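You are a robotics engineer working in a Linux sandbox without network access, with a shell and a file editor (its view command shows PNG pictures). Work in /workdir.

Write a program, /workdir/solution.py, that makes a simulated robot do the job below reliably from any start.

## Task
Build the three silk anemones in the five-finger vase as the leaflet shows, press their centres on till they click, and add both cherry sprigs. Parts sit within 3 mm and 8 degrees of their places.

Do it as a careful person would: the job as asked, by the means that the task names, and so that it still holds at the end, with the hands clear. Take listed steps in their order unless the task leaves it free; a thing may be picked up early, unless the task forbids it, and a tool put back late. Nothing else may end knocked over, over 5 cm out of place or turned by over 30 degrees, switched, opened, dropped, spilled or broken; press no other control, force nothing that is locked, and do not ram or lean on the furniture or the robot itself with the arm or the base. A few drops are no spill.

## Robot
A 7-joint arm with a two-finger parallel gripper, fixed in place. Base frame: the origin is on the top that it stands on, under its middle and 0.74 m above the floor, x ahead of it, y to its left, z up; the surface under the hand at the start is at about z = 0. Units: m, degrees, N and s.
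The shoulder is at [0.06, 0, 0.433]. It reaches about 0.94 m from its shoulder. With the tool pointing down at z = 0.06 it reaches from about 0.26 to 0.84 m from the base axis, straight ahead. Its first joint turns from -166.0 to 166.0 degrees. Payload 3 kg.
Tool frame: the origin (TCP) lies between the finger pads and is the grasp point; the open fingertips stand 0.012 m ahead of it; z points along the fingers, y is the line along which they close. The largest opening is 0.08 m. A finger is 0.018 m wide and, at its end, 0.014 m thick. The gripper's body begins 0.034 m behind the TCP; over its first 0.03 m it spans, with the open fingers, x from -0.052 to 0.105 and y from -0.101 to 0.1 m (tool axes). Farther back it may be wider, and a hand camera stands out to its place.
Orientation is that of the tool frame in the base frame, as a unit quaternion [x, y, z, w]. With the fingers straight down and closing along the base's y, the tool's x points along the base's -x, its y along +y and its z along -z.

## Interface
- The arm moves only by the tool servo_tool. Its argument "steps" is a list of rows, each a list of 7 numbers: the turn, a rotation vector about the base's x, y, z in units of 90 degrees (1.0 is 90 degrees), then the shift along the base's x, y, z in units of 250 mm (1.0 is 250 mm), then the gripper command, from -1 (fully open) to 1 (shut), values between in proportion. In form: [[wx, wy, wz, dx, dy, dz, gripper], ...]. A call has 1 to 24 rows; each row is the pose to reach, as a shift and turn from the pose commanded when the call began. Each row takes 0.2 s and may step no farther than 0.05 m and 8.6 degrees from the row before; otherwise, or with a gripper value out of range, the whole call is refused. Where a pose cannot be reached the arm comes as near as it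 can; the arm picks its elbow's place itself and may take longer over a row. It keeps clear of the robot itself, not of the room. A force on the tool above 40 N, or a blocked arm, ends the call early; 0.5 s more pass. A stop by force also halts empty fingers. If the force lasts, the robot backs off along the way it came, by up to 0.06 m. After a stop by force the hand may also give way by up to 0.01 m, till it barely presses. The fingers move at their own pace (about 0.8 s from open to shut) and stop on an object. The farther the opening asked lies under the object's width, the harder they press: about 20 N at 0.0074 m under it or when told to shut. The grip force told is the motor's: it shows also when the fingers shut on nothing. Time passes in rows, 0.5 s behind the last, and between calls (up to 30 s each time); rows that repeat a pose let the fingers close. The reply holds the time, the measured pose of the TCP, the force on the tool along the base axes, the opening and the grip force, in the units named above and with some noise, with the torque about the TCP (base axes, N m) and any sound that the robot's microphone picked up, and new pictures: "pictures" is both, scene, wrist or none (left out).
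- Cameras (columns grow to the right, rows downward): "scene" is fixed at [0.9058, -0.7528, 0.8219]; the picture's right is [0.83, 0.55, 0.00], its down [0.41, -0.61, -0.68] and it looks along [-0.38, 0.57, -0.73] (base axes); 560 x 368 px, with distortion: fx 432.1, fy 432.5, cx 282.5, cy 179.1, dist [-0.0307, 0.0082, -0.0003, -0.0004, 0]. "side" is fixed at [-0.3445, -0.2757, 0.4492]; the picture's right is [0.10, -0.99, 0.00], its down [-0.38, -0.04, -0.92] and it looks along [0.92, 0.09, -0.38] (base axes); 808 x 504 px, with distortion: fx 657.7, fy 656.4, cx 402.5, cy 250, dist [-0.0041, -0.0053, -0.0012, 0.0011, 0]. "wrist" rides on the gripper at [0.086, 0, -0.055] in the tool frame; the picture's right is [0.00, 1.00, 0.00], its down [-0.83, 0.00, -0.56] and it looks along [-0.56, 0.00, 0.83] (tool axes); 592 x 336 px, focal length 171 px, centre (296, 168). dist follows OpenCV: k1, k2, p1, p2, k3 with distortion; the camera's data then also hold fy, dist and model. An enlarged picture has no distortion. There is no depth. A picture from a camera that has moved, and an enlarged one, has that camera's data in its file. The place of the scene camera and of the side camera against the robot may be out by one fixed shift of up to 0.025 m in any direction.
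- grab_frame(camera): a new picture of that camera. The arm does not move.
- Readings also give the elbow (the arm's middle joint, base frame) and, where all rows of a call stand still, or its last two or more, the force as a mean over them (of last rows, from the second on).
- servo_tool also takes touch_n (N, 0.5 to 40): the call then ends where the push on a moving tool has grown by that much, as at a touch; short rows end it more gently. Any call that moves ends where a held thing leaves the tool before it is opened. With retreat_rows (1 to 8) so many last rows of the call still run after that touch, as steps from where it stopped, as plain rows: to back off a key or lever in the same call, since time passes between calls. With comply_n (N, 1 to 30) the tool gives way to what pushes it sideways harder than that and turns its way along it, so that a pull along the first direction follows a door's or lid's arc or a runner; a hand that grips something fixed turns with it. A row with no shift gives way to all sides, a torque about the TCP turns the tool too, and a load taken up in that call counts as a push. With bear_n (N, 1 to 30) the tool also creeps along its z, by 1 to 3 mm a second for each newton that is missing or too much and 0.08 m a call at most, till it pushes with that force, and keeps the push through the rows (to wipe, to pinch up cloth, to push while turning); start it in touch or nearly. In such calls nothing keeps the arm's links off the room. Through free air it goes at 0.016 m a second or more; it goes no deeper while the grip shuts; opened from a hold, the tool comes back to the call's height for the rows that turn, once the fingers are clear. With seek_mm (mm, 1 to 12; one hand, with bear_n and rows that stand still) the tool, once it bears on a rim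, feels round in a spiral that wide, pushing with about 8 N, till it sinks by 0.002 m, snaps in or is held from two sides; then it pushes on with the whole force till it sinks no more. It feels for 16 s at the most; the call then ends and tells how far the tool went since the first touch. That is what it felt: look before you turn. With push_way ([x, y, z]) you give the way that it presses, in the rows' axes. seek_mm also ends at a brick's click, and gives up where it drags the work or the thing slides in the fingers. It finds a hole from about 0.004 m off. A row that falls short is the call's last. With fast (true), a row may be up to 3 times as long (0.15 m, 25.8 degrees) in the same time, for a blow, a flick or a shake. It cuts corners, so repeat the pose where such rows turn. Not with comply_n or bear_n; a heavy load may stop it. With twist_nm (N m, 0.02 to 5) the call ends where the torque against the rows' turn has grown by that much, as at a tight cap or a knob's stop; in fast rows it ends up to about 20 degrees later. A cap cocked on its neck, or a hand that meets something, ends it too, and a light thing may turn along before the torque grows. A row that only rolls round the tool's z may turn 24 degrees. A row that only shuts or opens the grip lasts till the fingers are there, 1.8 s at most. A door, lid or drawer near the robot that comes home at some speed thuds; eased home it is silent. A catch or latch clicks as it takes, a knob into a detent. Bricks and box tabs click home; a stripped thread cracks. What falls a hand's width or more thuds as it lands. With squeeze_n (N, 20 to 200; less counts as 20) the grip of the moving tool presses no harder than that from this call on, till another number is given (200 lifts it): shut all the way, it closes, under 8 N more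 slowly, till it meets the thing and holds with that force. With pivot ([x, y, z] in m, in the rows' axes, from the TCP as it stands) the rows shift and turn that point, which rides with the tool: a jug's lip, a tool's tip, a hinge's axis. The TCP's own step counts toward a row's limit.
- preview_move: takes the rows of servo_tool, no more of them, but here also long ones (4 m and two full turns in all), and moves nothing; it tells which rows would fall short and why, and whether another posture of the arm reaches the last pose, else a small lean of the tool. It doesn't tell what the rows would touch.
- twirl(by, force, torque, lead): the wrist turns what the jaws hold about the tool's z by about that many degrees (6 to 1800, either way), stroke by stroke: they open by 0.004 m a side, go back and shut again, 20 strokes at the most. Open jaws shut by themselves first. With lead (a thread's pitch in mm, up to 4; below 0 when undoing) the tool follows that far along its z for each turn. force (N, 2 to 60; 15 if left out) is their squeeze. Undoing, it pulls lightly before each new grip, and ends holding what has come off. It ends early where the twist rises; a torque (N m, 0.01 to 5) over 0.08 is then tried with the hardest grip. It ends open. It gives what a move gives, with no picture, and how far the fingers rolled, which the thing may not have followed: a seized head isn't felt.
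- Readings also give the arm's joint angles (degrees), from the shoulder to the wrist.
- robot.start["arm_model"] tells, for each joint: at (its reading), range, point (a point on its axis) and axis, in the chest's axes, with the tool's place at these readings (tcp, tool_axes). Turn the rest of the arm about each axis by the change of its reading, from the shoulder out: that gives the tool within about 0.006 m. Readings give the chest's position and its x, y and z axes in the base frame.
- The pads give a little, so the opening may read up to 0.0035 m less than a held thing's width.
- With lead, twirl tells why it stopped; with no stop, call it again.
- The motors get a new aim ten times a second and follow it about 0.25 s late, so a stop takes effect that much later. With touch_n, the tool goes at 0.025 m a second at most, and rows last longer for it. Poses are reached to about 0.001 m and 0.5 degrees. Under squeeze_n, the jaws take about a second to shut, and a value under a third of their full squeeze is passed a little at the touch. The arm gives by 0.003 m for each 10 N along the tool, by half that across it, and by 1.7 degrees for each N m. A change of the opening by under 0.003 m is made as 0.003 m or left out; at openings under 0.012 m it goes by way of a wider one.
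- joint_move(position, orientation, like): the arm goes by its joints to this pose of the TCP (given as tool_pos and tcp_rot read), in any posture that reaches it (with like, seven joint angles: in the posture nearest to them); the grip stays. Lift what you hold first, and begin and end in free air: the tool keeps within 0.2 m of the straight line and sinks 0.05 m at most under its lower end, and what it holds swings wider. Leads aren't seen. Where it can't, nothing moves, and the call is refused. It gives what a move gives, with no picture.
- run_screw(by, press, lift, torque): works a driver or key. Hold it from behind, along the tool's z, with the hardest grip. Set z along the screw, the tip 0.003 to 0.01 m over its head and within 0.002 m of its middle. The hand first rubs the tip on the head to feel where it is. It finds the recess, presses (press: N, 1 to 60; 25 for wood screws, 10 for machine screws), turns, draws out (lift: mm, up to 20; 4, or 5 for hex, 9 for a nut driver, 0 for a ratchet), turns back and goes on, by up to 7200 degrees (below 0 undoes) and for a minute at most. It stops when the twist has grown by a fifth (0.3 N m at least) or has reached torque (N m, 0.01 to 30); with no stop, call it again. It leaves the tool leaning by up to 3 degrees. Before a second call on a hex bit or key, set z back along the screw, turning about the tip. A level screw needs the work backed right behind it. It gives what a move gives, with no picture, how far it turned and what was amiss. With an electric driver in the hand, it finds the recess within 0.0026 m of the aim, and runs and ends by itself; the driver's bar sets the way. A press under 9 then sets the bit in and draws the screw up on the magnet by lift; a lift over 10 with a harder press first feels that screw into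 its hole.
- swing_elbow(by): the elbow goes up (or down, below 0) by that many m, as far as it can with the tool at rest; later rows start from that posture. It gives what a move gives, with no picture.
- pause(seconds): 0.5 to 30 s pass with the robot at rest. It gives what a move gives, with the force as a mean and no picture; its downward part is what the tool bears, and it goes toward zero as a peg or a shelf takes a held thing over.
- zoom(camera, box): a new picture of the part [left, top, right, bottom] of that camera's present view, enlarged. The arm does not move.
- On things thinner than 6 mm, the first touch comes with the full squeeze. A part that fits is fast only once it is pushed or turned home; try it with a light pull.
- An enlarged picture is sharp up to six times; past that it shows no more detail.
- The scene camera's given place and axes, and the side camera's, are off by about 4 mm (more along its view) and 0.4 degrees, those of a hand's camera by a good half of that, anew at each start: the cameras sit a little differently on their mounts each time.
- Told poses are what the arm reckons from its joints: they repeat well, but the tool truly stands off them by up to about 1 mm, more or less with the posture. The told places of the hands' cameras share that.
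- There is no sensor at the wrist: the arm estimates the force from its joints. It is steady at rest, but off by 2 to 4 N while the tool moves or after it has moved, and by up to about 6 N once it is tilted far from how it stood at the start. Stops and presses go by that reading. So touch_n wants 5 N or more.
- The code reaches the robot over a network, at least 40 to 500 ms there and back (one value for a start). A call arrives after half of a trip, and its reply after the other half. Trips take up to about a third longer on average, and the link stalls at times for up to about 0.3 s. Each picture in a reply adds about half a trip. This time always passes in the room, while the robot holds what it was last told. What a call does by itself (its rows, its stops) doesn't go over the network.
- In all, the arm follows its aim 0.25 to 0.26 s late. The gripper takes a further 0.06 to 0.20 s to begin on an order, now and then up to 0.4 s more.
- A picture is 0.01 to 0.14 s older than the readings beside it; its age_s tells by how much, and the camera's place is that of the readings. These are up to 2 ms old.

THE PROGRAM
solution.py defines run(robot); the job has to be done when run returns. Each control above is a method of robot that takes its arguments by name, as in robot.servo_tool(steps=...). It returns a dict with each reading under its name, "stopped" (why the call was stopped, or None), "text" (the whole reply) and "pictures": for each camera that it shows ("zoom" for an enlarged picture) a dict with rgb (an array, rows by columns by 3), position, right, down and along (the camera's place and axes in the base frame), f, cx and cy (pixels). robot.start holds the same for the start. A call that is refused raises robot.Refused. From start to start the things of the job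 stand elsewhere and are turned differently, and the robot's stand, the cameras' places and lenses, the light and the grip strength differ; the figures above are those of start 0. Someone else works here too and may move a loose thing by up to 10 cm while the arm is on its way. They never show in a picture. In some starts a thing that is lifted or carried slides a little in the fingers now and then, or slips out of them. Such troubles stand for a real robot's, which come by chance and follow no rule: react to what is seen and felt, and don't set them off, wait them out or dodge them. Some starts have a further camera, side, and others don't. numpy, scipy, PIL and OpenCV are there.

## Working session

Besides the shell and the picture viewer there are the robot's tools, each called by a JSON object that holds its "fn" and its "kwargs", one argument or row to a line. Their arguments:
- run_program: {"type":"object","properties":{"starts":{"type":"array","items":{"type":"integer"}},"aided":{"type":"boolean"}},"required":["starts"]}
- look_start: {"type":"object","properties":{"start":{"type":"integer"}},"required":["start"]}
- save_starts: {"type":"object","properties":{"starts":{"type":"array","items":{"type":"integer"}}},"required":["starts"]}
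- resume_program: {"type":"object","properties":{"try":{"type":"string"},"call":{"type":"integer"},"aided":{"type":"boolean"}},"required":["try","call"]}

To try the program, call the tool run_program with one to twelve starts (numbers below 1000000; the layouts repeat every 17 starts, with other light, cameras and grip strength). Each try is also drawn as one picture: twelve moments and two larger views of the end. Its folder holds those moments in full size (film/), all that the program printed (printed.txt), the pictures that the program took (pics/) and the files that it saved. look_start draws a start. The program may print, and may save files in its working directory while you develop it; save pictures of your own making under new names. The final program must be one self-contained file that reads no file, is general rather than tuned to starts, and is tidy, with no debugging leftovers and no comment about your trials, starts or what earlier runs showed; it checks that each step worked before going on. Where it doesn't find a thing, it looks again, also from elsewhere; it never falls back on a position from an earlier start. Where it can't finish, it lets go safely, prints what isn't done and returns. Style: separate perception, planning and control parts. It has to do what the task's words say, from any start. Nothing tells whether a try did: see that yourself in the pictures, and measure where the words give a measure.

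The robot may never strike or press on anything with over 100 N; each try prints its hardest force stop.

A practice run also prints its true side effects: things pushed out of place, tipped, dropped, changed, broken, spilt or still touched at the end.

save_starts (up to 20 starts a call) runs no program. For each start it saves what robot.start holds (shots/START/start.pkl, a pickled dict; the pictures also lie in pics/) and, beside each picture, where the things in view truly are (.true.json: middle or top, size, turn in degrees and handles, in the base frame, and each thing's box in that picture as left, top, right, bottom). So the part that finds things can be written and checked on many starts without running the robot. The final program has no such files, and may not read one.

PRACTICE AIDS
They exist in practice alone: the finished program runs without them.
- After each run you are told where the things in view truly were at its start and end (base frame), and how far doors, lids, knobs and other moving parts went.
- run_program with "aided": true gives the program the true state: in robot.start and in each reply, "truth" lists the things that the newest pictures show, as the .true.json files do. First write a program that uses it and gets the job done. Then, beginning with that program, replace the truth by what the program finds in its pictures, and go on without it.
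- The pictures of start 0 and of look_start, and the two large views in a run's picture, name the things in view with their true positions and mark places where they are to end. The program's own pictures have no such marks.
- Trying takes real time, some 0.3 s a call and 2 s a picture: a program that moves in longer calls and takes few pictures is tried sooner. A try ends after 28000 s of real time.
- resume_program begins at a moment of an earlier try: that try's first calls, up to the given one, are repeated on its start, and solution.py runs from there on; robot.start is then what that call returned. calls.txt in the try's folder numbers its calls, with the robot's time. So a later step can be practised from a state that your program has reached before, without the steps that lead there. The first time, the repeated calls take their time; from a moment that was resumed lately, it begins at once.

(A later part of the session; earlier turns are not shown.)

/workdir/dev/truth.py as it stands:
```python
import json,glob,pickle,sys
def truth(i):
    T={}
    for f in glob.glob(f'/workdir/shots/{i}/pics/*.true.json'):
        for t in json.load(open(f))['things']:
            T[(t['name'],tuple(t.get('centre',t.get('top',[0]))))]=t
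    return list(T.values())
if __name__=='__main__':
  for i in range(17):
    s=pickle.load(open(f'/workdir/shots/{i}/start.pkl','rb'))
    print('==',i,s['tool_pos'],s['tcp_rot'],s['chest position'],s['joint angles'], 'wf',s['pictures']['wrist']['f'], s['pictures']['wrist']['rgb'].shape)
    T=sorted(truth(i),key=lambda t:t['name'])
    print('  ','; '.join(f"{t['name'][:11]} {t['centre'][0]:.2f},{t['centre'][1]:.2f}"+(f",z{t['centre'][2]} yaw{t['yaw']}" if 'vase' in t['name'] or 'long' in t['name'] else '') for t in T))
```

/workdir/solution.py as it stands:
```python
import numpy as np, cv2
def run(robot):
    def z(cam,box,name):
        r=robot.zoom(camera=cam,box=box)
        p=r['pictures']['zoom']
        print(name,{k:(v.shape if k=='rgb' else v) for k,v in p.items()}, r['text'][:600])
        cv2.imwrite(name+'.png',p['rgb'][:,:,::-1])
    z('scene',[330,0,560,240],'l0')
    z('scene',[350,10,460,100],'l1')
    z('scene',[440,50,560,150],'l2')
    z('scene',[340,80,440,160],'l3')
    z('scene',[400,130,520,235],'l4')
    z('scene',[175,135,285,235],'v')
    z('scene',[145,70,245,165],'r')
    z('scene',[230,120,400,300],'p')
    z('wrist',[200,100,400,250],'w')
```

View /workdir/dev/m.png

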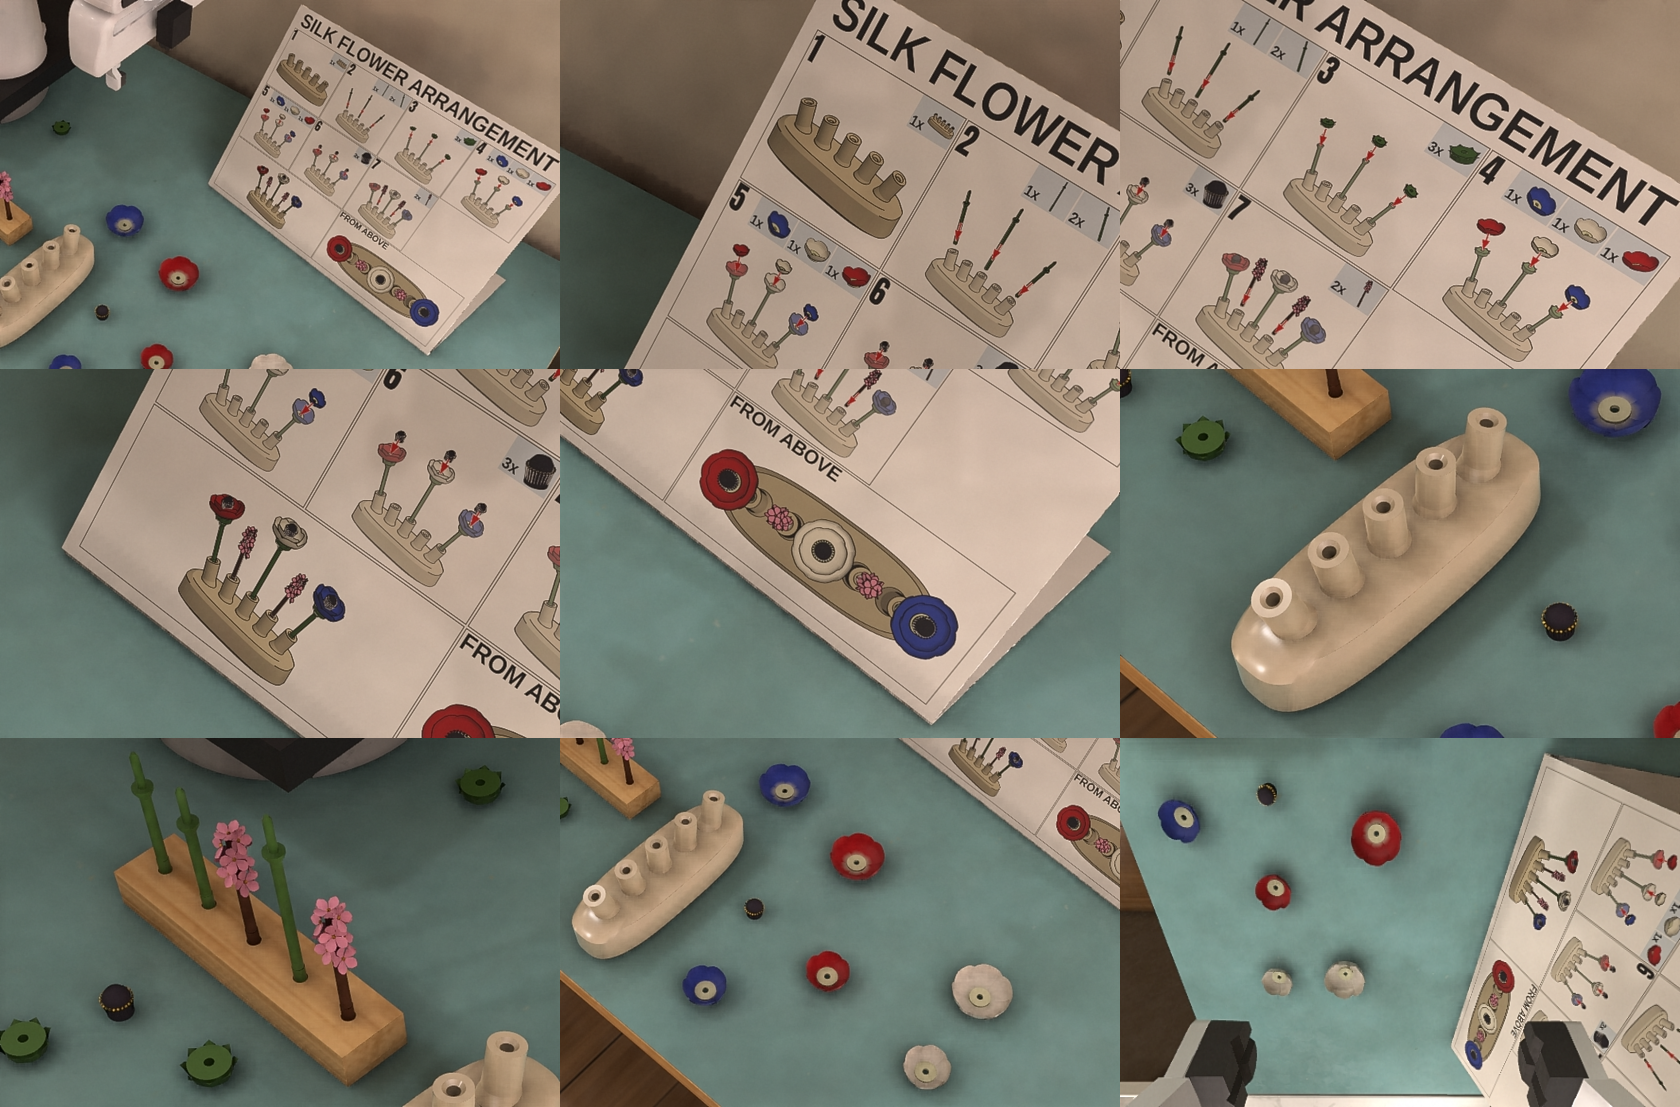

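View /workdir/runs/002_start2/film.png

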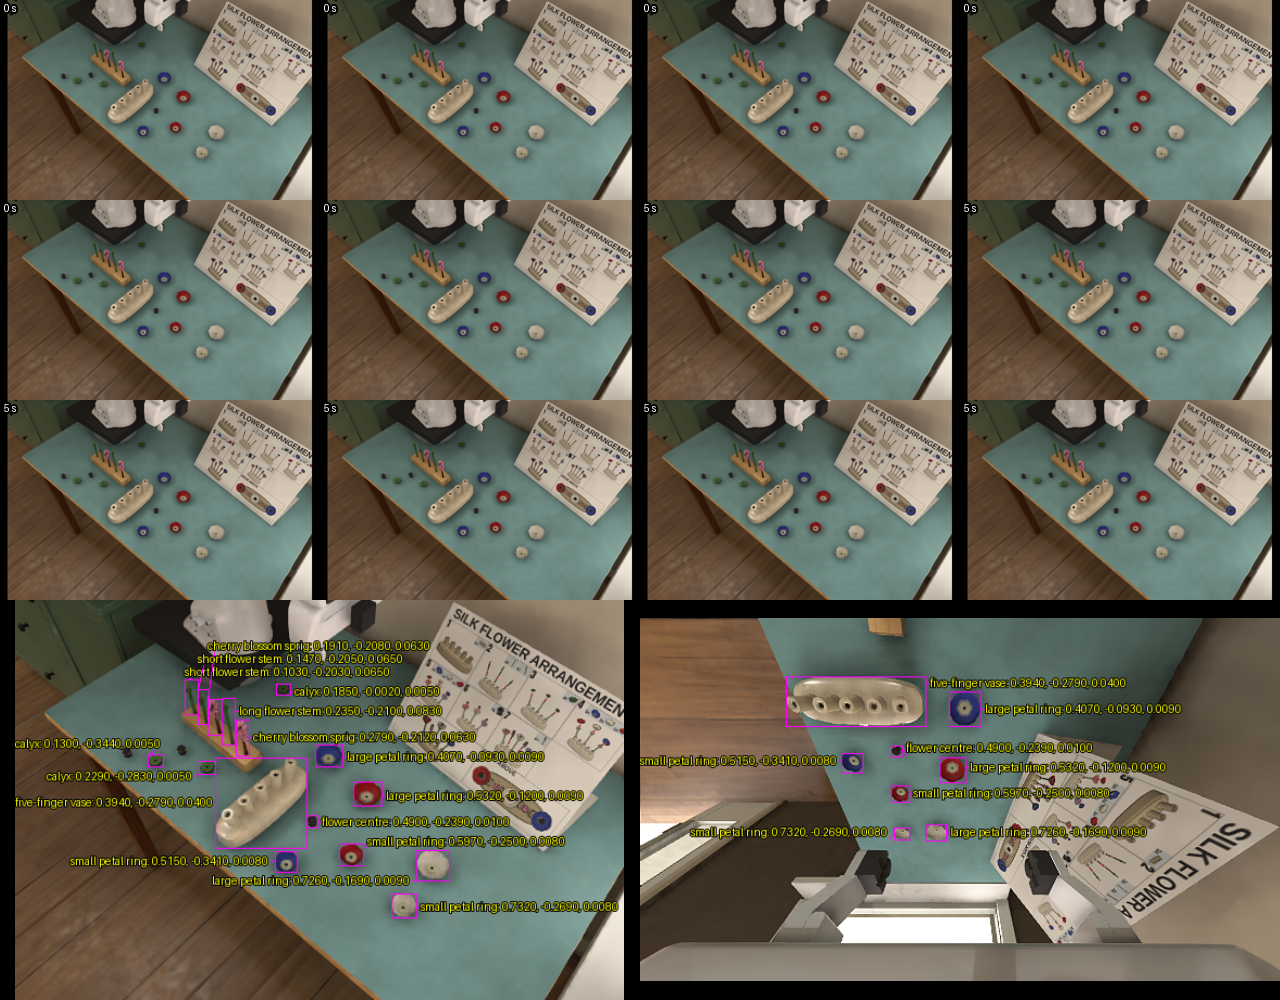

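```bash
cd /workdir; cat runs/002_start2/calls.txt; head -c 1500 runs/002_start2/printed.txt; cat > dev/base.py <<'E'
import numpy as np, cv2, pickle
from scipy.spatial.transform import Rotation as Rot
def unit(v):
    v=np.asarray(v,float); return v/np.linalg.norm(v)
def rv(v): return Rot.from_rotvec(v).as_matrix()
def Rz(d): return rv([0,0,np.radians(d)])
DOWN=np.diag([-1.,1,-1])
def tool(yaw,pitch=0,roll=0):
    # pitch>0: fingers point towards the viewing direction (-x tool)
    return Rz(yaw)@DOWN@rv([0,-np.radians(pitch),0])@rv([np.radians(roll),0,0])
def proj(p,X):
    d=np.asarray(X,float)-p['position']
    z=d@p['along']
    return np.stack([p['cx']+p['f']*(d@p['right'])/z,p['cy']+p.get('fy',p['f'])*(d@p['down'])/z],-1)
class Arm:
    def __init__(s,robot):
        s.r=robot; s.g=1-2*robot.start['grip_width']/0.08; s.take(robot.start); s.cp=s.p.copy(); s.cR=s.R.copy(); s.log=[]
        s.cams={k:v for k,v in robot.start['pictures'].items()}
        s.g=float(np.clip(s.g,-1,1))
    def take(s,o):
        s.o=o; s.p=np.array(o['tool_pos']); s.R=Rot.from_quat(o['tcp_rot']).as_matrix()
    def show(s,tag=''):
        o=s.o; print(tag,'t',o['clock'],'p',o['tool_pos'],'err',np.round((s.p-s.cp)*1e3,1),np.round(np.degrees(Rot.from_matrix(s.R@s.cR.T).as_rotvec()),2),'F',o['contact_force'],'w',o['grip_width'],o['gripper_force'],'q',o['joint angles'],o['stopped'] or '',[l for l in o['text'].split('\n') if l.split(':')[0] not in ('clock','tool_pos','tcp_rot','contact_force','moment','grip_width','gripper_force','joint angles','elbow','chest position','chest axes')])
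    def go(s,p=None,R=None,w=None,step=0.04,hold=1,**kw):
        p=s.cp if p is None else np.asarray(p,float); R=s.cR if R is None else R
        if w is not None: s.g=1-2*w/0.08
        while True:
            d=p-s.cp; r=Rot.from_matrix(R@s.cR.T).as_rotvec()
            n=max(1,int(np.ceil(max(np.linalg.norm(d)/step,np.degrees(np.linalg.norm(r))/8))))
            m=min(n,24-hold)
            rows=[[*(r*i/n/(np.pi/2)),*(d*i/n/0.25),s.g] for i in range(1,m+1)]
            if m==n: rows+=[rows[-1]]*hold
            s.take(s.r.servo_tool(steps=[[float(x) for x in q] for q in rows],**kw))
            if s.o['stopped']:
                s.cp=s.p.copy(); s.cR=s.R.copy(); return s.o
            s.cp=s.cp+d*m/n; s.cR=rv(r*m/n)@s.cR
            if m==n: return s.o
    def wrist(s):
        w=s.r.start['pictures']['wrist']; R0=Rot.from_quat(s.r.start['tcp_rot']).as_matrix(); p0=np.array(s.r.start['tool_pos'])
        T=s.R@R0.T
        return dict(position=s.p+T@(w['position']-p0),right=T@w['right'],down=T@w['down'],along=T@w['along'],f=w['f'],cx=w['cx'],cy=w['cy'])
    def zoom(s,cam,X,k,name):
        c=s.wrist() if cam=='wrist' else s.cams[cam]
        H,W=s.cams[cam]['rgb'].shape[:2] if cam!='wrist' else (336,592)
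        u,v=proj(c,X); w,h=W/k/2,H/k/2
        u=np.clip(u,w,W-w); v=np.clip(v,h,H-h)
        o=s.r.zoom(camera=cam,box=[float(x) for x in (u-w,v-h,u+w,v+h)])
        return s.save(o,'zoom',name)
    def frame(s,cam,name):
        return s.save(s.r.grab_frame(camera=cam),cam,name)
    def save(s,o,k,name):
        p=dict(o['pictures'][k]); p['tool_pos']=s.p; p['tool_R']=s.R; p['w']=s.o['grip_width']; p['truth']=o.get('truth'); p['q']=s.o['joint angles']
        cv2.imwrite(name+'.png',p['rgb'][:,:,::-1]); pickle.dump(p,open(name+'.pkl','wb')); return p
E
cat > dev/mont.py <<'E'
import sys,cv2,numpy as np,glob
# mont.py cols scale files...
cols=int(sys.argv[1]); sc=float(sys.argv[2]); fs=sys.argv[3:]
ims=[]
for f in fs:
    i=cv2.imread(f); i=cv2.resize(i,None,fx=sc,fy=sc,interpolation=cv2.INTER_AREA if sc<1 else cv2.INTER_CUBIC)
    cv2.putText(i,f.split('/')[-1][:-4],(4,14),0,0.5,(0,255,255),1); ims.append(i)
H=max(i.shape[0] for i in ims); W=max(i.shape[1] for i in ims)
rows=(len(ims)+cols-1)//cols
out=np.zeros((H*rows,W*cols,3),np.uint8)
for k,i in enumerate(ims): out[k//cols*H:k//cols*H+i.shape[0],k%cols*W:k%cols*W+i.shape[1]]=i
cv2.imwrite('/workdir/dev/m.png',out); print(out.shape)
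E
cat dev/base.py > solution.py; cat >> solution.py <<'E'
def run(robot):
    a=Arm(robot)
    V=np.array([0.394,-0.279,0.0])
    a.go([0.44,-0.28,0.25],tool(0)); a.show()
    a.frame('wrist','a0')
    a.go([0.42,-0.279,0.14],tool(0)); a.show()
    a.zoom('wrist',V+[0,0,0.07],1.6,'a1')
    a.zoom('wrist',V+[0,0,0.08],6,'a2')
    a.go([0.42,-0.279,0.2],tool(90)); a.show()
    a.go([0.394,-0.279,0.14],tool(180)); a.show()
    a.zoom('wrist',V+[0,0,0.07],1.6,'a3')
    a.go([0.46,-0.279,0.15],tool(180,30)); a.show()
    a.zoom('wrist',V+[0,0,0.05],2,'a4')
    a.go([0.5,-0.24,0.14],tool(180)); a.show()
    a.go([0.49,-0.239,0.14],tool(180)); a.show()
    a.zoom('wrist',[0.49,-0.239,0.01],6,'a5')
    a.go([0.597,-0.25,0.14],tool(180)); a.show()
    a.go([0.597,-0.25,0.045],tool(180)); a.show()
    a.zoom('wrist',[0.597,-0.25,0.008],4,'a6')
    a.go([0.532,-0.12,0.14],tool(180)); a.show()
    a.go([0.532,-0.12,0.045],tool(180)); a.show()
    a.zoom('wrist',[0.532,-0.12,0.008],3.5,'a7')
    a.go([0.532,-0.12,0.25],tool(180)); a.show()
    a.go([0.229,-0.283,0.25],tool(90)); a.show()
    a.go([0.19,-0.24,0.18],tool(90)); a.show()
    a.zoom('wrist',[0.19,-0.21,0.08],2,'a8')
    a.zoom('wrist',[0.235,-0.21,0.14],5,'a9')
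    a.zoom('wrist',[0.229,-0.283,0.005],6,'b0')
    a.frame('side','b1')
    a.zoom('side',[0.19,-0.21,0.08],3,'b2')
    a.zoom('side',V+[0,0,0.05],3,'b3')
E
```

```text
1 0.2 s zoom
2 0.8 s zoom
3 1.3 s zoom
4 1.8 s zoom
5 2.3 s zoom
6 2.9 s zoom
7 3.4 s zoom
8 4.0 s zoom
9 4.5 s zoom
l0 {'position': array([ 0.8848, -0.6489,  0.8878]), 'right': array([0.7505, 0.6609, 0.    ]), 'down': array([ 0.5347, -0.6072, -0.5877]), 'along': array([-0.3884,  0.4411, -0.8091]), 'f': 737.1, 'cx': 116.2, 'cy': 275.4, 'age_s': 0.106, 'rgb': (369, 560, 3)} 1.52 times; it has an f, cx and cy of its own
l1 {'position': array([ 0.8848, -0.6489,  0.8878]), 'right': array([0.7505, 0.6609, 0.    ]), 'down': array([ 0.5347, -0.6072, -0.5877]), 'along': array([-0.3884,  0.4411, -0.8091]), 'f': 1965.7, 'cx': -219.8, 'cy': 690.0, 'age_s': 0.09, 'rgb': (369, 560, 3)} 4.05 times; it has an f, cx and cy of its own
l2 {'position': array([ 0.8848, -0.6489,  0.8878]), 'right': array([0.7505, 0.6609, 0.    ]), 'down': array([ 0.5347, -0.6072, -0.5877]), 'along': array([-0.3884,  0.4411, -0.8091]), 'f': 1767.7, 'cx': -504.2, 'cy': 475.4, 'age_s': 0.11, 'rgb': (369, 560, 3)} 3.65 times; it has an f, cx and cy of its own
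l3 {'position': array([ 0.8848, -0.6489,  0.8878]), 'right': array([0.7505, 0.6609, 0.    ]), 'down': array([ 0.5347, -0.6072, -0.5877]), 'along': array([-0.3884,  0.4411, -0.8091]), 'f': 2225.1, 'cx': -215.4, 'cy': 456.5, 'age_s': 0.097, 'rgb': (369, 560, 3)} 4.59 times; it has an f, cx and cy of its own
l4 {'position': array([ 0.8848, -0.6489,  0.8878]), 'right': array([0.7505, 0.6609, 0.    ]), 'down': array([ 0.5347, -0.6072, -0.5877]), 'along': array([-0.3884,  0.4411, -0.8091]), 'f': 1691.5, 'cx': -343.2, 'cy': 172.3, 'age_s': 0.118, 'rgb': (369, 560, 3)} 3.49 times; it 
```

{"fn": "run_program", "kwargs": {
  "starts": [2],
  "aided": true
}}

```text
start 2: the program ran to its end; ended at 38 s after 28 calls; force stops 0; side effects: none; picture: runs/003_start2/film.png
truly, at the start (base frame, m): five-finger vase middle [0.394, -0.279, 0.04], turned -91.0 degrees; short flower stem middle [0.103, -0.203, 0.065], turned -3.0 degrees; calyx middle [0.229, -0.283, 0.005], turned 49.0 degrees; large petal ring middle [0.532, -0.12, 0.009], turned -122.0 degrees; small petal ring middle [0.597, -0.25, 0.008], turned 172.0 degrees; long flower stem middle [0.235, -0.21, 0.083], turned -3.0 degrees; calyx middle [0.13, -0.344, 0.005], turned -156.0 degrees; large petal ring middle [0.726, -0.169, 0.009], turned -130.0 degrees; small petal ring middle [0.732, -0.269, 0.008], turned -138.0 degrees; short flower stem middle [0.147, -0.205, 0.065], turned -3.0 degrees; calyx middle [0.185, -0.002, 0.005], turned 78.0 degrees; large petal ring middle [0.407, -0.093, 0.009], turned 93.0 degrees; small petal ring middle [0.515, -0.341, 0.008], turned 140.0 degrees; cherry blossom sprig middle [0.279, -0.212, 0.063], turned -3.0 degrees; cherry blossom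 sprig middle [0.191, -0.208, 0.063], turned -3.0 degrees; flower centre middle [0.49, -0.239, 0.01], turned -149.0 degrees
truly, at the end (base frame, m): five-finger vase middle [0.394, -0.279, 0.04], turned -91.0 degrees; short flower stem middle [0.103, -0.203, 0.065], turned -3.0 degrees; calyx middle [0.229, -0.283, 0.005], turned 49.0 degrees; large petal ring middle [0.532, -0.12, 0.009], turned -122.0 degrees; small petal ring middle [0.597, -0.25, 0.008], turned 172.0 degrees; long flower stem middle [0.235, -0.21, 0.083], turned -3.0 degrees; calyx middle [0.13, -0.344, 0.005], turned -156.0 degrees; large petal ring middle [0.726, -0.169, 0.009], turned -130.0 degrees; small petal ring middle [0.732, -0.269, 0.008], turned -138.0 degrees; short flower stem middle [0.147, -0.205, 0.065], turned -3.0 degrees; calyx middle [0.185, -0.002, 0.005], turned 78.0 degrees; large petal ring middle [0.407, -0.093, 0.009], turned 93.0 degrees; small petal ring middle [0.515, -0.341, 0.008], turned 140.0 degrees; cherry blossom sprig middle [0.279, -0.212, 0.063], turned -3.0 degrees; cherry blossom sprig middle [0.191, -0.208, 0.063], turned -3.0 degrees; flower centre middle [0.49, -0.239, 0.01], turned -149.0 degrees
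 3.6, 22.8, -130.2]  ["joints allow a turn about the tool's z of: [290.0, -80.0]"]
 t 12.2 p [0.3937, -0.2786, 0.1398] err [-0.3  0.4 -0.2] [ 0.11 -0.    0.23] F [-1.2, 1.7, -0.2] w 0.0799 0.1 q [-56.0, 20.1, 12.5, 147.5, -18.3, 13.6, -206.7]  ["joints allow a turn about the tool's z of: [360.0, -40.0]"]
 t 14.6 p [0.4603, -0.2782, 0.1504] err [0.3 0.8 0.4] [ 0.06 -0.09  0.22] F [-2.5, -1.2, 1.2] w 0.0799 0.1 q [-42.2, 31.8, 12.1, 118.1, -24.4, 60.0, -192.7]  ["joints allow a turn about the tool's z of: [360.0, -20.0]"]
 t 17.0 p [0.5, -0.2395, 0.1404] err [0.  0.5 0.4] [-0.23  0.11  0.23] F [-2.7, 0.3, -0.4] w 0.0799 0.1 q [-48.3, 26.7, 16.6, 134.9, -22.0, 20.7, -192.8]  ["joints allow a turn about the tool's z of: [360.0, -40.0]"]
 t 18.2 p [0.4896, -0.2389, 0.1403] err [-0.4  0.1  0.3] [-0.23  0.    0.23] F [0.2, -0.2, -1.8] w 0.0799 0.0 q [-48.9, 25.8, 16.6, 136.7, -22.2, 19.7, -193.1]  ["joints allow a turn about the tool's z of: [360.0, -40.0]"]
 t 20.4 p [0.5973, -0.2489, 0.1399] err [ 0.3  1.1 -0.1] [-0.23  0.11  0.23] F [-3.6, 0.0, 0.6] w 0.0799 0.1 q [-43.4, 36.8, 17.7, 115.9, -21.4, 30.5, -190.6]  ["joints allow a turn about the tool's z of: [360.0, -40.0]"]
 t 22.0 p [0.5969, -0.2499, 0.045] err [-0.1  0.1  0. ] [-0.23  0.11  0.23] F [-2.0, 1.5, 1.5] w 0.0799 0.0 q [-38.9, 49.6, 12.1, 109.9, -24.6, 23.0, -188.4]  ["joints allow a turn about the tool's z of: [360.0, -40.0]"]
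 t 24.6 p [0.5317, -0.12, 0.1403] err [-0.3  0.   0.3] [0.   0.   0.11] F [-0.7, 0.7, 1.2] w 0.0799 0.1 q [-35.9, 25.6, 18.0, 137.5, -23.7, 19.5, -177.2]  ["joints allow a turn about the tool's z of: [360.0, -60.0]"]
 t 26.3 p [0.5317, -0.1197, 0.0451] err [-0.3  0.3  0.1] [0.   0.11 0.11] F [-1.7, -0.3, 0.6] w 0.0799 0.0 q [-26.8, 40.8, 7.4, 130.9, -29.6, 9.9, -171.9]  ["joints allow a turn about the tool's z of: [360.0, -60.0]"]
 t 29.1 p [0.532, -0.119, 0.2496] err [ 0.   1.  -0.4] [0.   0.11 0.11] F [-1.8, 1.7, -0.3] w 0.0799 0.1 q [-44.9, 8.6, 30.0, 139.9, -7.9, 33.0, -188.6]  ["joints allow a turn about the tool's z of: [310.0, -20.0]"]
 t 32.6 p [0.2288, -0.2824, 0.2497] err [-0.2  0.6 -0.3] [ 0.24 -0.24 -0.16] F [0.1, 2.2, 0.1] w 0.0799 0.0 q [-66.5, -16.4, 8.8, 168.7, 5.9, 27.6, -153.1]  ["joints allow a turn about the tool's z of: [310.0, -60.0]"]
 t 34.8 p [0.1904, -0.2396, 0.1801] err [0.4 0.4 0.1] [ 0.08 -0.24 -0.08] F [-2.8, -0.6, 0.4] w 0.0799 0.3 q [-122.2, -12.9, 78.3, 173.7, 56.0, 15.6, -189.0]  ["joints allow a turn about the tool's z of: [320.0, -20.0]"]
```

```bash
cd /workdir; python3 dev/mont.py 3 1 runs/003_start2/a[0-9].png runs/003_start2/b0.png; head -5 runs/003_start2/printed.txt
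```

```text
(1344, 1776, 3)
 t 1.9 p [0.4395, -0.28, 0.25] err [-0.5  0.   0. ] [-0.    0.11 -0.11] F [-1.6, 1.4, 0.1] w 0.0799 0.2 q [-4.8, 6.2, -31.0, 142.8, 6.1, 32.0, -40.6]  ["joints allow a turn about the tool's z of: [200.0, -170.0]"]
 t 4.2 p [0.4198, -0.2784, 0.1404] err [-0.2  0.6  0.4] [-0.   -0.   -0.23] F [-2.3, 0.1, 0.2] w 0.0799 0.0 q [-14.1, 22.9, -18.9, 143.3, 26.0, 16.6, -56.5]  ["joints allow a turn about the tool's z of: [200.0, -220.0]"]
 t 8.8 p [0.4199, -0.2788, 0.1995] err [-0.1  0.2 -0.5] [-0.24 -0.08  0.  ] F [-0.1, -0.2, -2.0] w 0.0799 0.0 q [-29.2, 11.0, -7.9, 146.1, 3.6, 22.8, -130.2]  ["joints allow a turn about the tool's z of: [290.0, -80.0]"]
 t 12.2 p [0.3937, -0.2786, 0.1398] err [-0.3  0.4 -0.2] [ 0.11 -0.    0.23] F [-1.2, 1.7, -0.2] w 0.0799 0.1 q [-56.0, 20.1, 12.5, 147.5, -18.3, 13.6, -206.7]  ["joints allow a turn about the tool's z of: [360.0, -40.0]"]
 t 14.6 p [0.4603, -0.2782, 0.1504] err [0.3 0.8 0.4] [ 0.06 -0.09  0.22] F [-2.5, -1.2, 1.2] w 0.0799 0.1 q [-42.2, 31.8, 12.1, 118.1, -24.4, 60.0, -192.7]  ["joints allow a turn about the tool's z of: [360.0, -20.0]"]
```

View /workdir/dev/m.png

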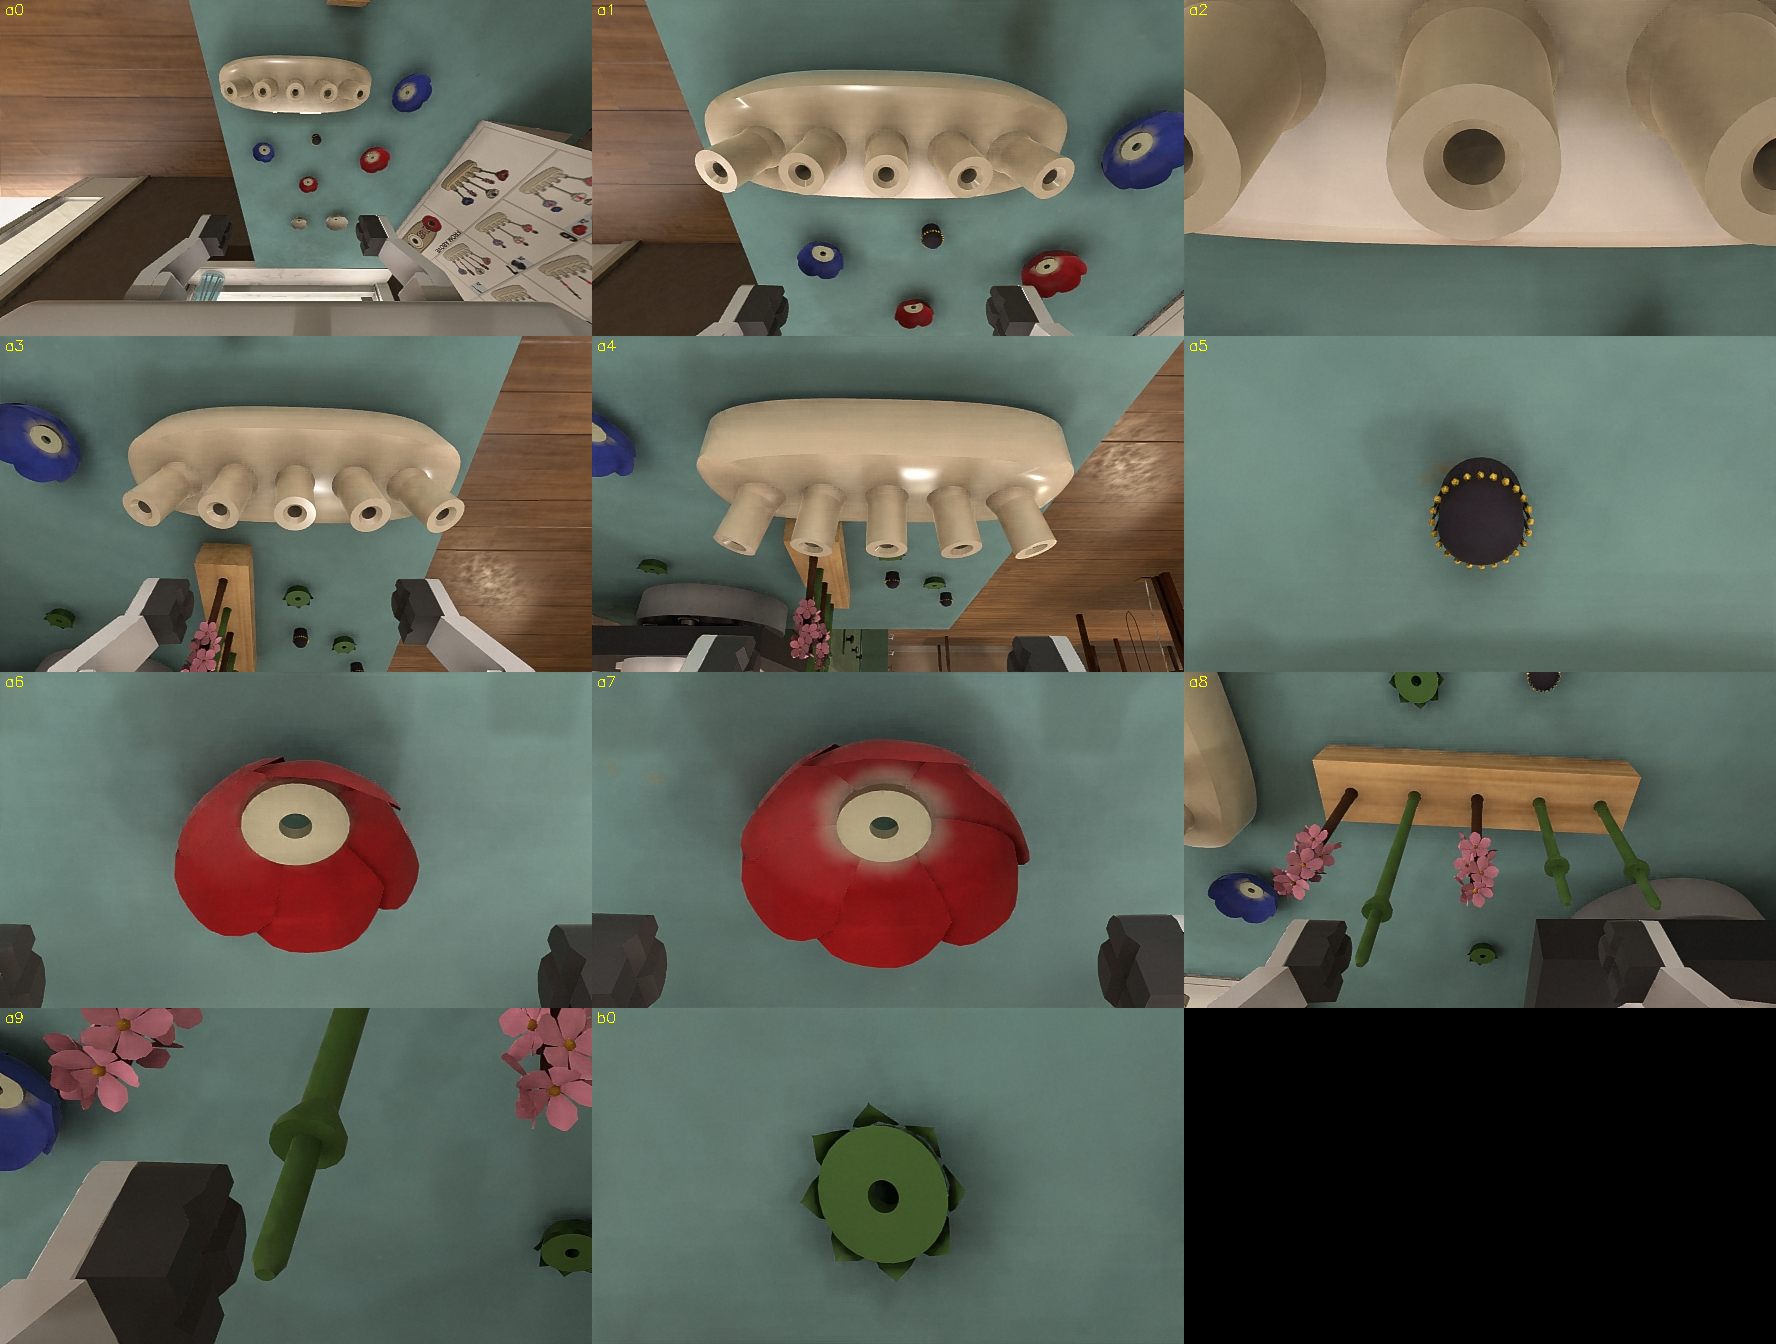

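```bash
cd /workdir; python3 dev/mont.py 2 1 runs/003_start2/b[1-3].png shots/0/pics/000_side.png; python3 -c "
import pickle
for n in 'a0 a1 a3 a5 a8 b0 b2'.split():
    p=pickle.load(open(f'runs/003_start2/{n}.pkl','rb'))
    print(n,[(t['name'][:9],t['centre'][:2]) for t in p['truth']])
print(p['truth'][0])
print({k:v for k,v in p.items() if k not in('rgb','truth')})
"
```

```text
(1014, 1616, 3)
a0 [('five-fing', [0.394, -0.279]), ('short flo', [0.103, -0.203]), ('calyx', [0.229, -0.283]), ('large pet', [0.532, -0.12]), ('small pet', [0.597, -0.25]), ('long flow', [0.235, -0.21]), ('calyx', [0.13, -0.344]), ('large pet', [0.726, -0.169]), ('small pet', [0.732, -0.269]), ('short flo', [0.147, -0.205]), ('calyx', [0.185, -0.002]), ('large pet', [0.407, -0.093]), ('small pet', [0.515, -0.341]), ('cherry bl', [0.279, -0.212]), ('cherry bl', [0.191, -0.208]), ('flower ce', [0.49, -0.239])]
a1 [('five-fing', [0.394, -0.279]), ('short flo', [0.103, -0.203]), ('calyx', [0.229, -0.283]), ('large pet', [0.532, -0.12]), ('small pet', [0.597, -0.25]), ('long flow', [0.235, -0.21]), ('calyx', [0.13, -0.344]), ('large pet', [0.726, -0.169]), ('small pet', [0.732, -0.269]), ('short flo', [0.147, -0.205]), ('calyx', [0.185, -0.002]), ('large pet', [0.407, -0.093]), ('small pet', [0.515, -0.341]), ('cherry bl', [0.279, -0.212]), ('cherry bl', [0.191, -0.208]), ('flower ce', [0.49, -0.239])]
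a3 [('five-fing', [0.394, -0.279]), ('short flo', [0.103, -0.203]), ('calyx', [0.229, -0.283]), ('large pet', [0.532, -0.12]), ('small pet', [0.597, -0.25]), ('long flow', [0.235, -0.21]), ('calyx', [0.13, -0.344]), ('large pet', [0.726, -0.169]), ('small pet', [0.732, -0.269]), ('short flo', [0.147, -0.205]), ('calyx', [0.185, -0.002]), ('large pet', [0.407, -0.093]), ('small pet', [0.515, -0.341]), ('cherry bl', [0.279, -0.212]), ('cherry bl', [0.191, -0.208]), ('flower ce', [0.49, -0.239])]
a5 [('five-fing', [0.394, -0.279]), ('short flo', [0.103, -0.203]), ('calyx', [0.229, -0.283]), ('large pet', [0.532, -0.12]), ('small pet', [0.597, -0.25]), ('long flow', [0.235, -0.21]), ('calyx', [0.13, -0.344]), ('large pet', [0.726, -0.169]), ('small pet', [0.732, -0.269]), ('short flo', [0.147, -0.205]), ('calyx', [0.185, -0.002]), ('large pet', [0.407, -0.093]), ('small pet', [0.515, -0.341]), ('cherry bl', [0.279, -0.212]), ('cherry bl', [0.191, -0.208]), ('flower ce', [0.49, -0.239])]
a8 [('five-fing', [0.394, -0.279]), ('short flo', [0.103, -0.203]), ('calyx', [0.229, -0.283]), ('large pet', [0.532, -0.12]), ('small pet', [0.597, -0.25]), ('long flow', [0.235, -0.21]), ('calyx', [0.13, -0.344]), ('large pet', [0.726, -0.169]), ('small pet', [0.732, -0.269]), ('short flo', [0.147, -0.205]), ('calyx', [0.185, -0.002]), ('large pet', [0.407, -0.093]), ('small pet', [0.515, -0.341]), ('cherry bl', [0.279, -0.212]), ('cherry bl', [0.191, -0.208]), ('flower ce', [0.49, -0.239])]
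b0 [('five-fing', [0.394, -0.279]), ('short flo', [0.103, -0.203]), ('calyx', [0.229, -0.283]), ('large pet', [0.532, -0.12]), ('small pet', [0.597, -0.25]), ('long flow', [0.235, -0.21]), ('calyx', [0.13, -0.344]), ('large pet', [0.726, -0.169]), ('small pet', [0.732, -0.269]), ('short flo', [0.147, -0.205]), ('calyx', [0.185, -0.002]), ('large pet', [0.407, -0.093]), ('small pet', [0.515, -0.341]), ('cherry bl', [0.279, -0.212]), ('cherry bl', [0.191, -0.208]), ('flower ce', [0.49, -0.239])]
b2 [('five-fing', [0.394, -0.279]), ('short flo', [0.103, -0.203]), ('calyx', [0.229, -0.283]), ('large pet', [0.532, -0.12]), ('small pet', [0.597, -0.25]), ('long flow', [0.235, -0.21]), ('calyx', [0.13, -0.344]), ('large pet', [0.726, -0.169]), ('small pet', [0.732, -0.269]), ('short flo', [0.147, -0.205]), ('calyx', [0.185, -0.002]), ('large pet', [0.407, -0.093]), ('small pet', [0.515, -0.341]), ('cherry bl', [0.279, -0.212]), ('cherry bl', [0.191, -0.208]), ('flower ce', [0.49, -0.239])]
{'name': 'five-finger vase', 'centre': [0.394, -0.279, 0.04], 'size': [0.22, 0.076, 0.08], 'yaw': -91.0, 'tilt': 0, 'foot_top_z': [0.0, 0.08]}
{'position': array([-0.3259, -0.6532,  0.5394]), 'right': array([ 0.4126, -0.9109,  0.    ]), 'down': array([-0.4561, -0.2066, -0.8656]), 'along': array([ 0.7885,  0.3572, -0.5007]), 'f': 1793.7, 'cx': 836.0, 'cy': 92.8, 'age_s': 0.091, 'tool_pos': array([ 0.1904, -0.2396,  0.1801]), 'tool_R': array([[-0.00141042, -0.99999001,  0.00424126],
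       [-0.999998  ,  0.00141642,  0.00141042],
       [-0.00141642, -0.00423926, -0.99999001]]), 'w': 0.0799, 'q': [-122.2, -12.9, 78.3, 173.7, 56.0, 15.6, -189.0]}
```

View /workdir/dev/m.png

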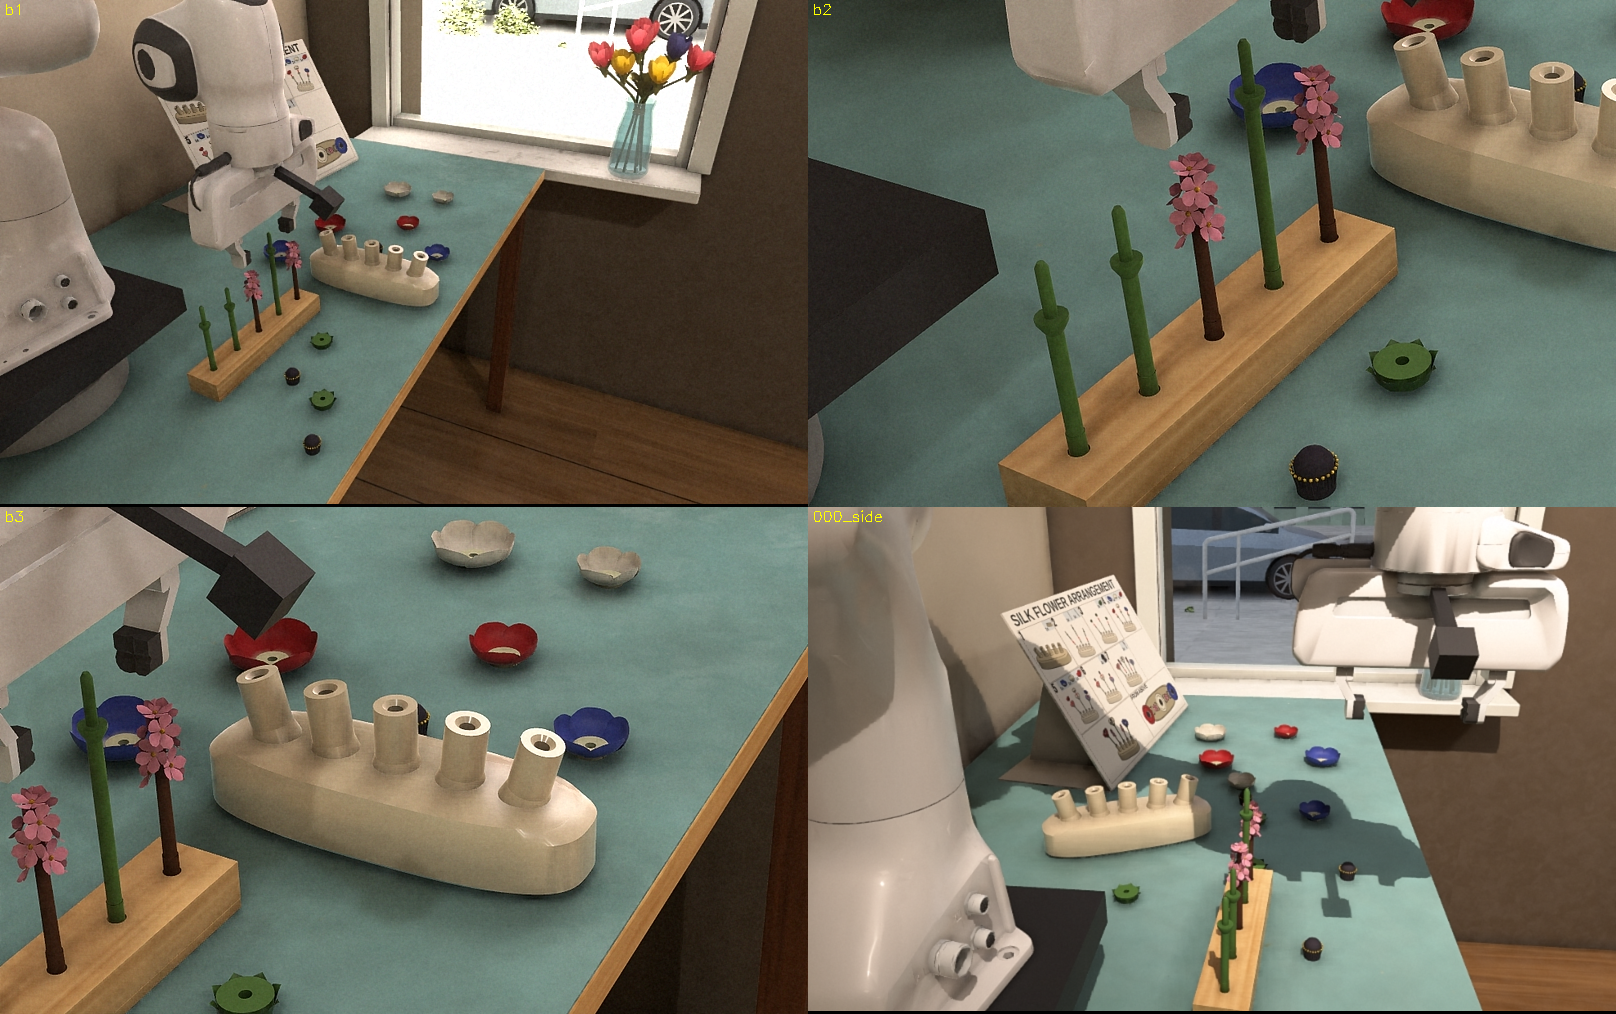

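```bash
cd /workdir; cat > dev/ortho.py <<'E'
import pickle,cv2,numpy as np,sys
sys.path.insert(0,'/workdir/dev')
from truth import truth
def projd(p,X):
    d=X-p['position']; z=d@p['along']; x=(d@p['right'])/z; y=(d@p['down'])/z
    if 'dist' in p:
        k1,k2,p1,p2,k3=p['dist']; r=x*x+y*y; f=1+k1*r+k2*r*r
        x,y=x*f+2*p1*x*y+p2*(r+2*x*x),y*f+p1*(r+2*y*y)+2*p2*x*y
    u=p['cx']+p['f']*x; v=p['cy']+p.get('fy',p['f'])*y
    u=np.where(z>0.01,u,-1e4)
    return np.stack([u,v],-1)
def ortho(p,z,x0=-0.3,x1=1.05,y0=-0.6,y1=0.7,s=400):
    xs=np.arange(x0,x1,1/s); ys=np.arange(y1,y0,-1/s)
    X=np.stack([*np.meshgrid(xs,ys),np.full((len(ys),len(xs)),z)],-1)
    uv=projd(p,X).astype(np.float32)
    im=cv2.remap(p['rgb'][:,:,::-1].copy(),uv[...,0]-.5,uv[...,1]-.5,cv2.INTER_LINEAR)
    for g in np.arange(-0.3,1.1,0.1):
        cv2.line(im,(int((g-x0)*s),0),(int((g-x0)*s),2000),(90,90,90) if abs(g)>0.01 else (0,255,255),1)
    for g in np.arange(-0.7,1.1,0.1):
        cv2.line(im,(0,int((y1-g)*s)),(2000,int((y1-g)*s)),(90,90,90) if abs(g)>0.01 else (0,255,255),1)
    return im
if __name__=='__main__':
    ims=[]
    for i in [1,2,3,5,9,16]:
        s=pickle.load(open(f'shots/{i}/start.pkl','rb'))
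        im=ortho(s['pictures']['scene'],0.0); cv2.putText(im,str(i),(5,25),0,1,(0,255,255),2)
        ims.append(im)
    cv2.imwrite('dev/m.png',np.vstack([np.hstack(ims[:3]),np.hstack(ims[3:])]))
E
python3 dev/ortho.py
python3 - <<'E'
import pickle,numpy as np
for i in range(17):
    s=pickle.load(open(f'/workdir/shots/{i}/start.pkl','rb'))
    print(i,s['arm_model']['point'][0],list(s['pictures']),np.round(s['pictures']['scene']['position'],2),s['pictures']['scene']['f'])
E
```

```text
0 [0.06, 0.0, 0.0] ['scene', 'wrist', 'side'] [ 0.91 -0.75  0.82] 432.1
1 [0.06, 0.0, 0.0] ['scene', 'wrist', 'side'] [0.41 0.63 0.54] 255.1
2 [0.06, 0.0, 0.0] ['scene', 'wrist', 'side'] [ 0.88 -0.65  0.89] 484.8
3 [0.06, 0.0, 0.0] ['scene', 'wrist', 'side'] [-0.42 -0.25  1.12] 484.8
4 [0.06, 0.0, 0.0] ['scene', 'wrist', 'side'] [-0.07 -0.61  0.73] 402.0
5 [0.06, 0.0, 0.0] ['scene', 'wrist', 'side'] [1.16 0.26 0.93] 471.6
6 [0.06, 0.0, 0.0] ['scene', 'wrist', 'side'] [ 0.65 -0.71  0.95] 469.1
7 [0.06, 0.0, 0.0] ['scene', 'wrist', 'side'] [-0.42 -0.76  1.  ] 471.5
8 [0.06, 0.0, 0.0] ['scene', 'wrist', 'side'] [ 1.09 -0.31  0.91] 450.1
9 [0.06, 0.0, 0.0] ['scene', 'wrist', 'side'] [ 1.07 -0.69  0.85] 484.8
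10 [0.06, 0.0, 0.0] ['scene', 'wrist', 'side'] [ 0.94 -0.64  0.96] 483.0
11 [0.06, 0.0, 0.0] ['scene', 'wrist', 'side'] [-0.11 -0.93  0.68] 484.8
12 [0.06, 0.0, 0.0] ['scene', 'wrist', 'side'] [ 0.01 -0.86  0.81] 472.0
13 [0.06, 0.0, 0.0] ['scene', 'wrist', 'side'] [-0.03 -0.83  0.75] 384.1
14 [0.06, 0.0, 0.0] ['scene', 'wrist', 'side'] [ 0.93 -0.58  0.94] 377.8
15 [0.06, 0.0, 0.0] ['scene', 'wrist', 'side'] [-0.02 -0.73  0.77] 411.3
16 [0.06, 0.0, 0.0] ['scene', 'wrist', 'side'] [0.74 0.19 1.15] 373.7
```

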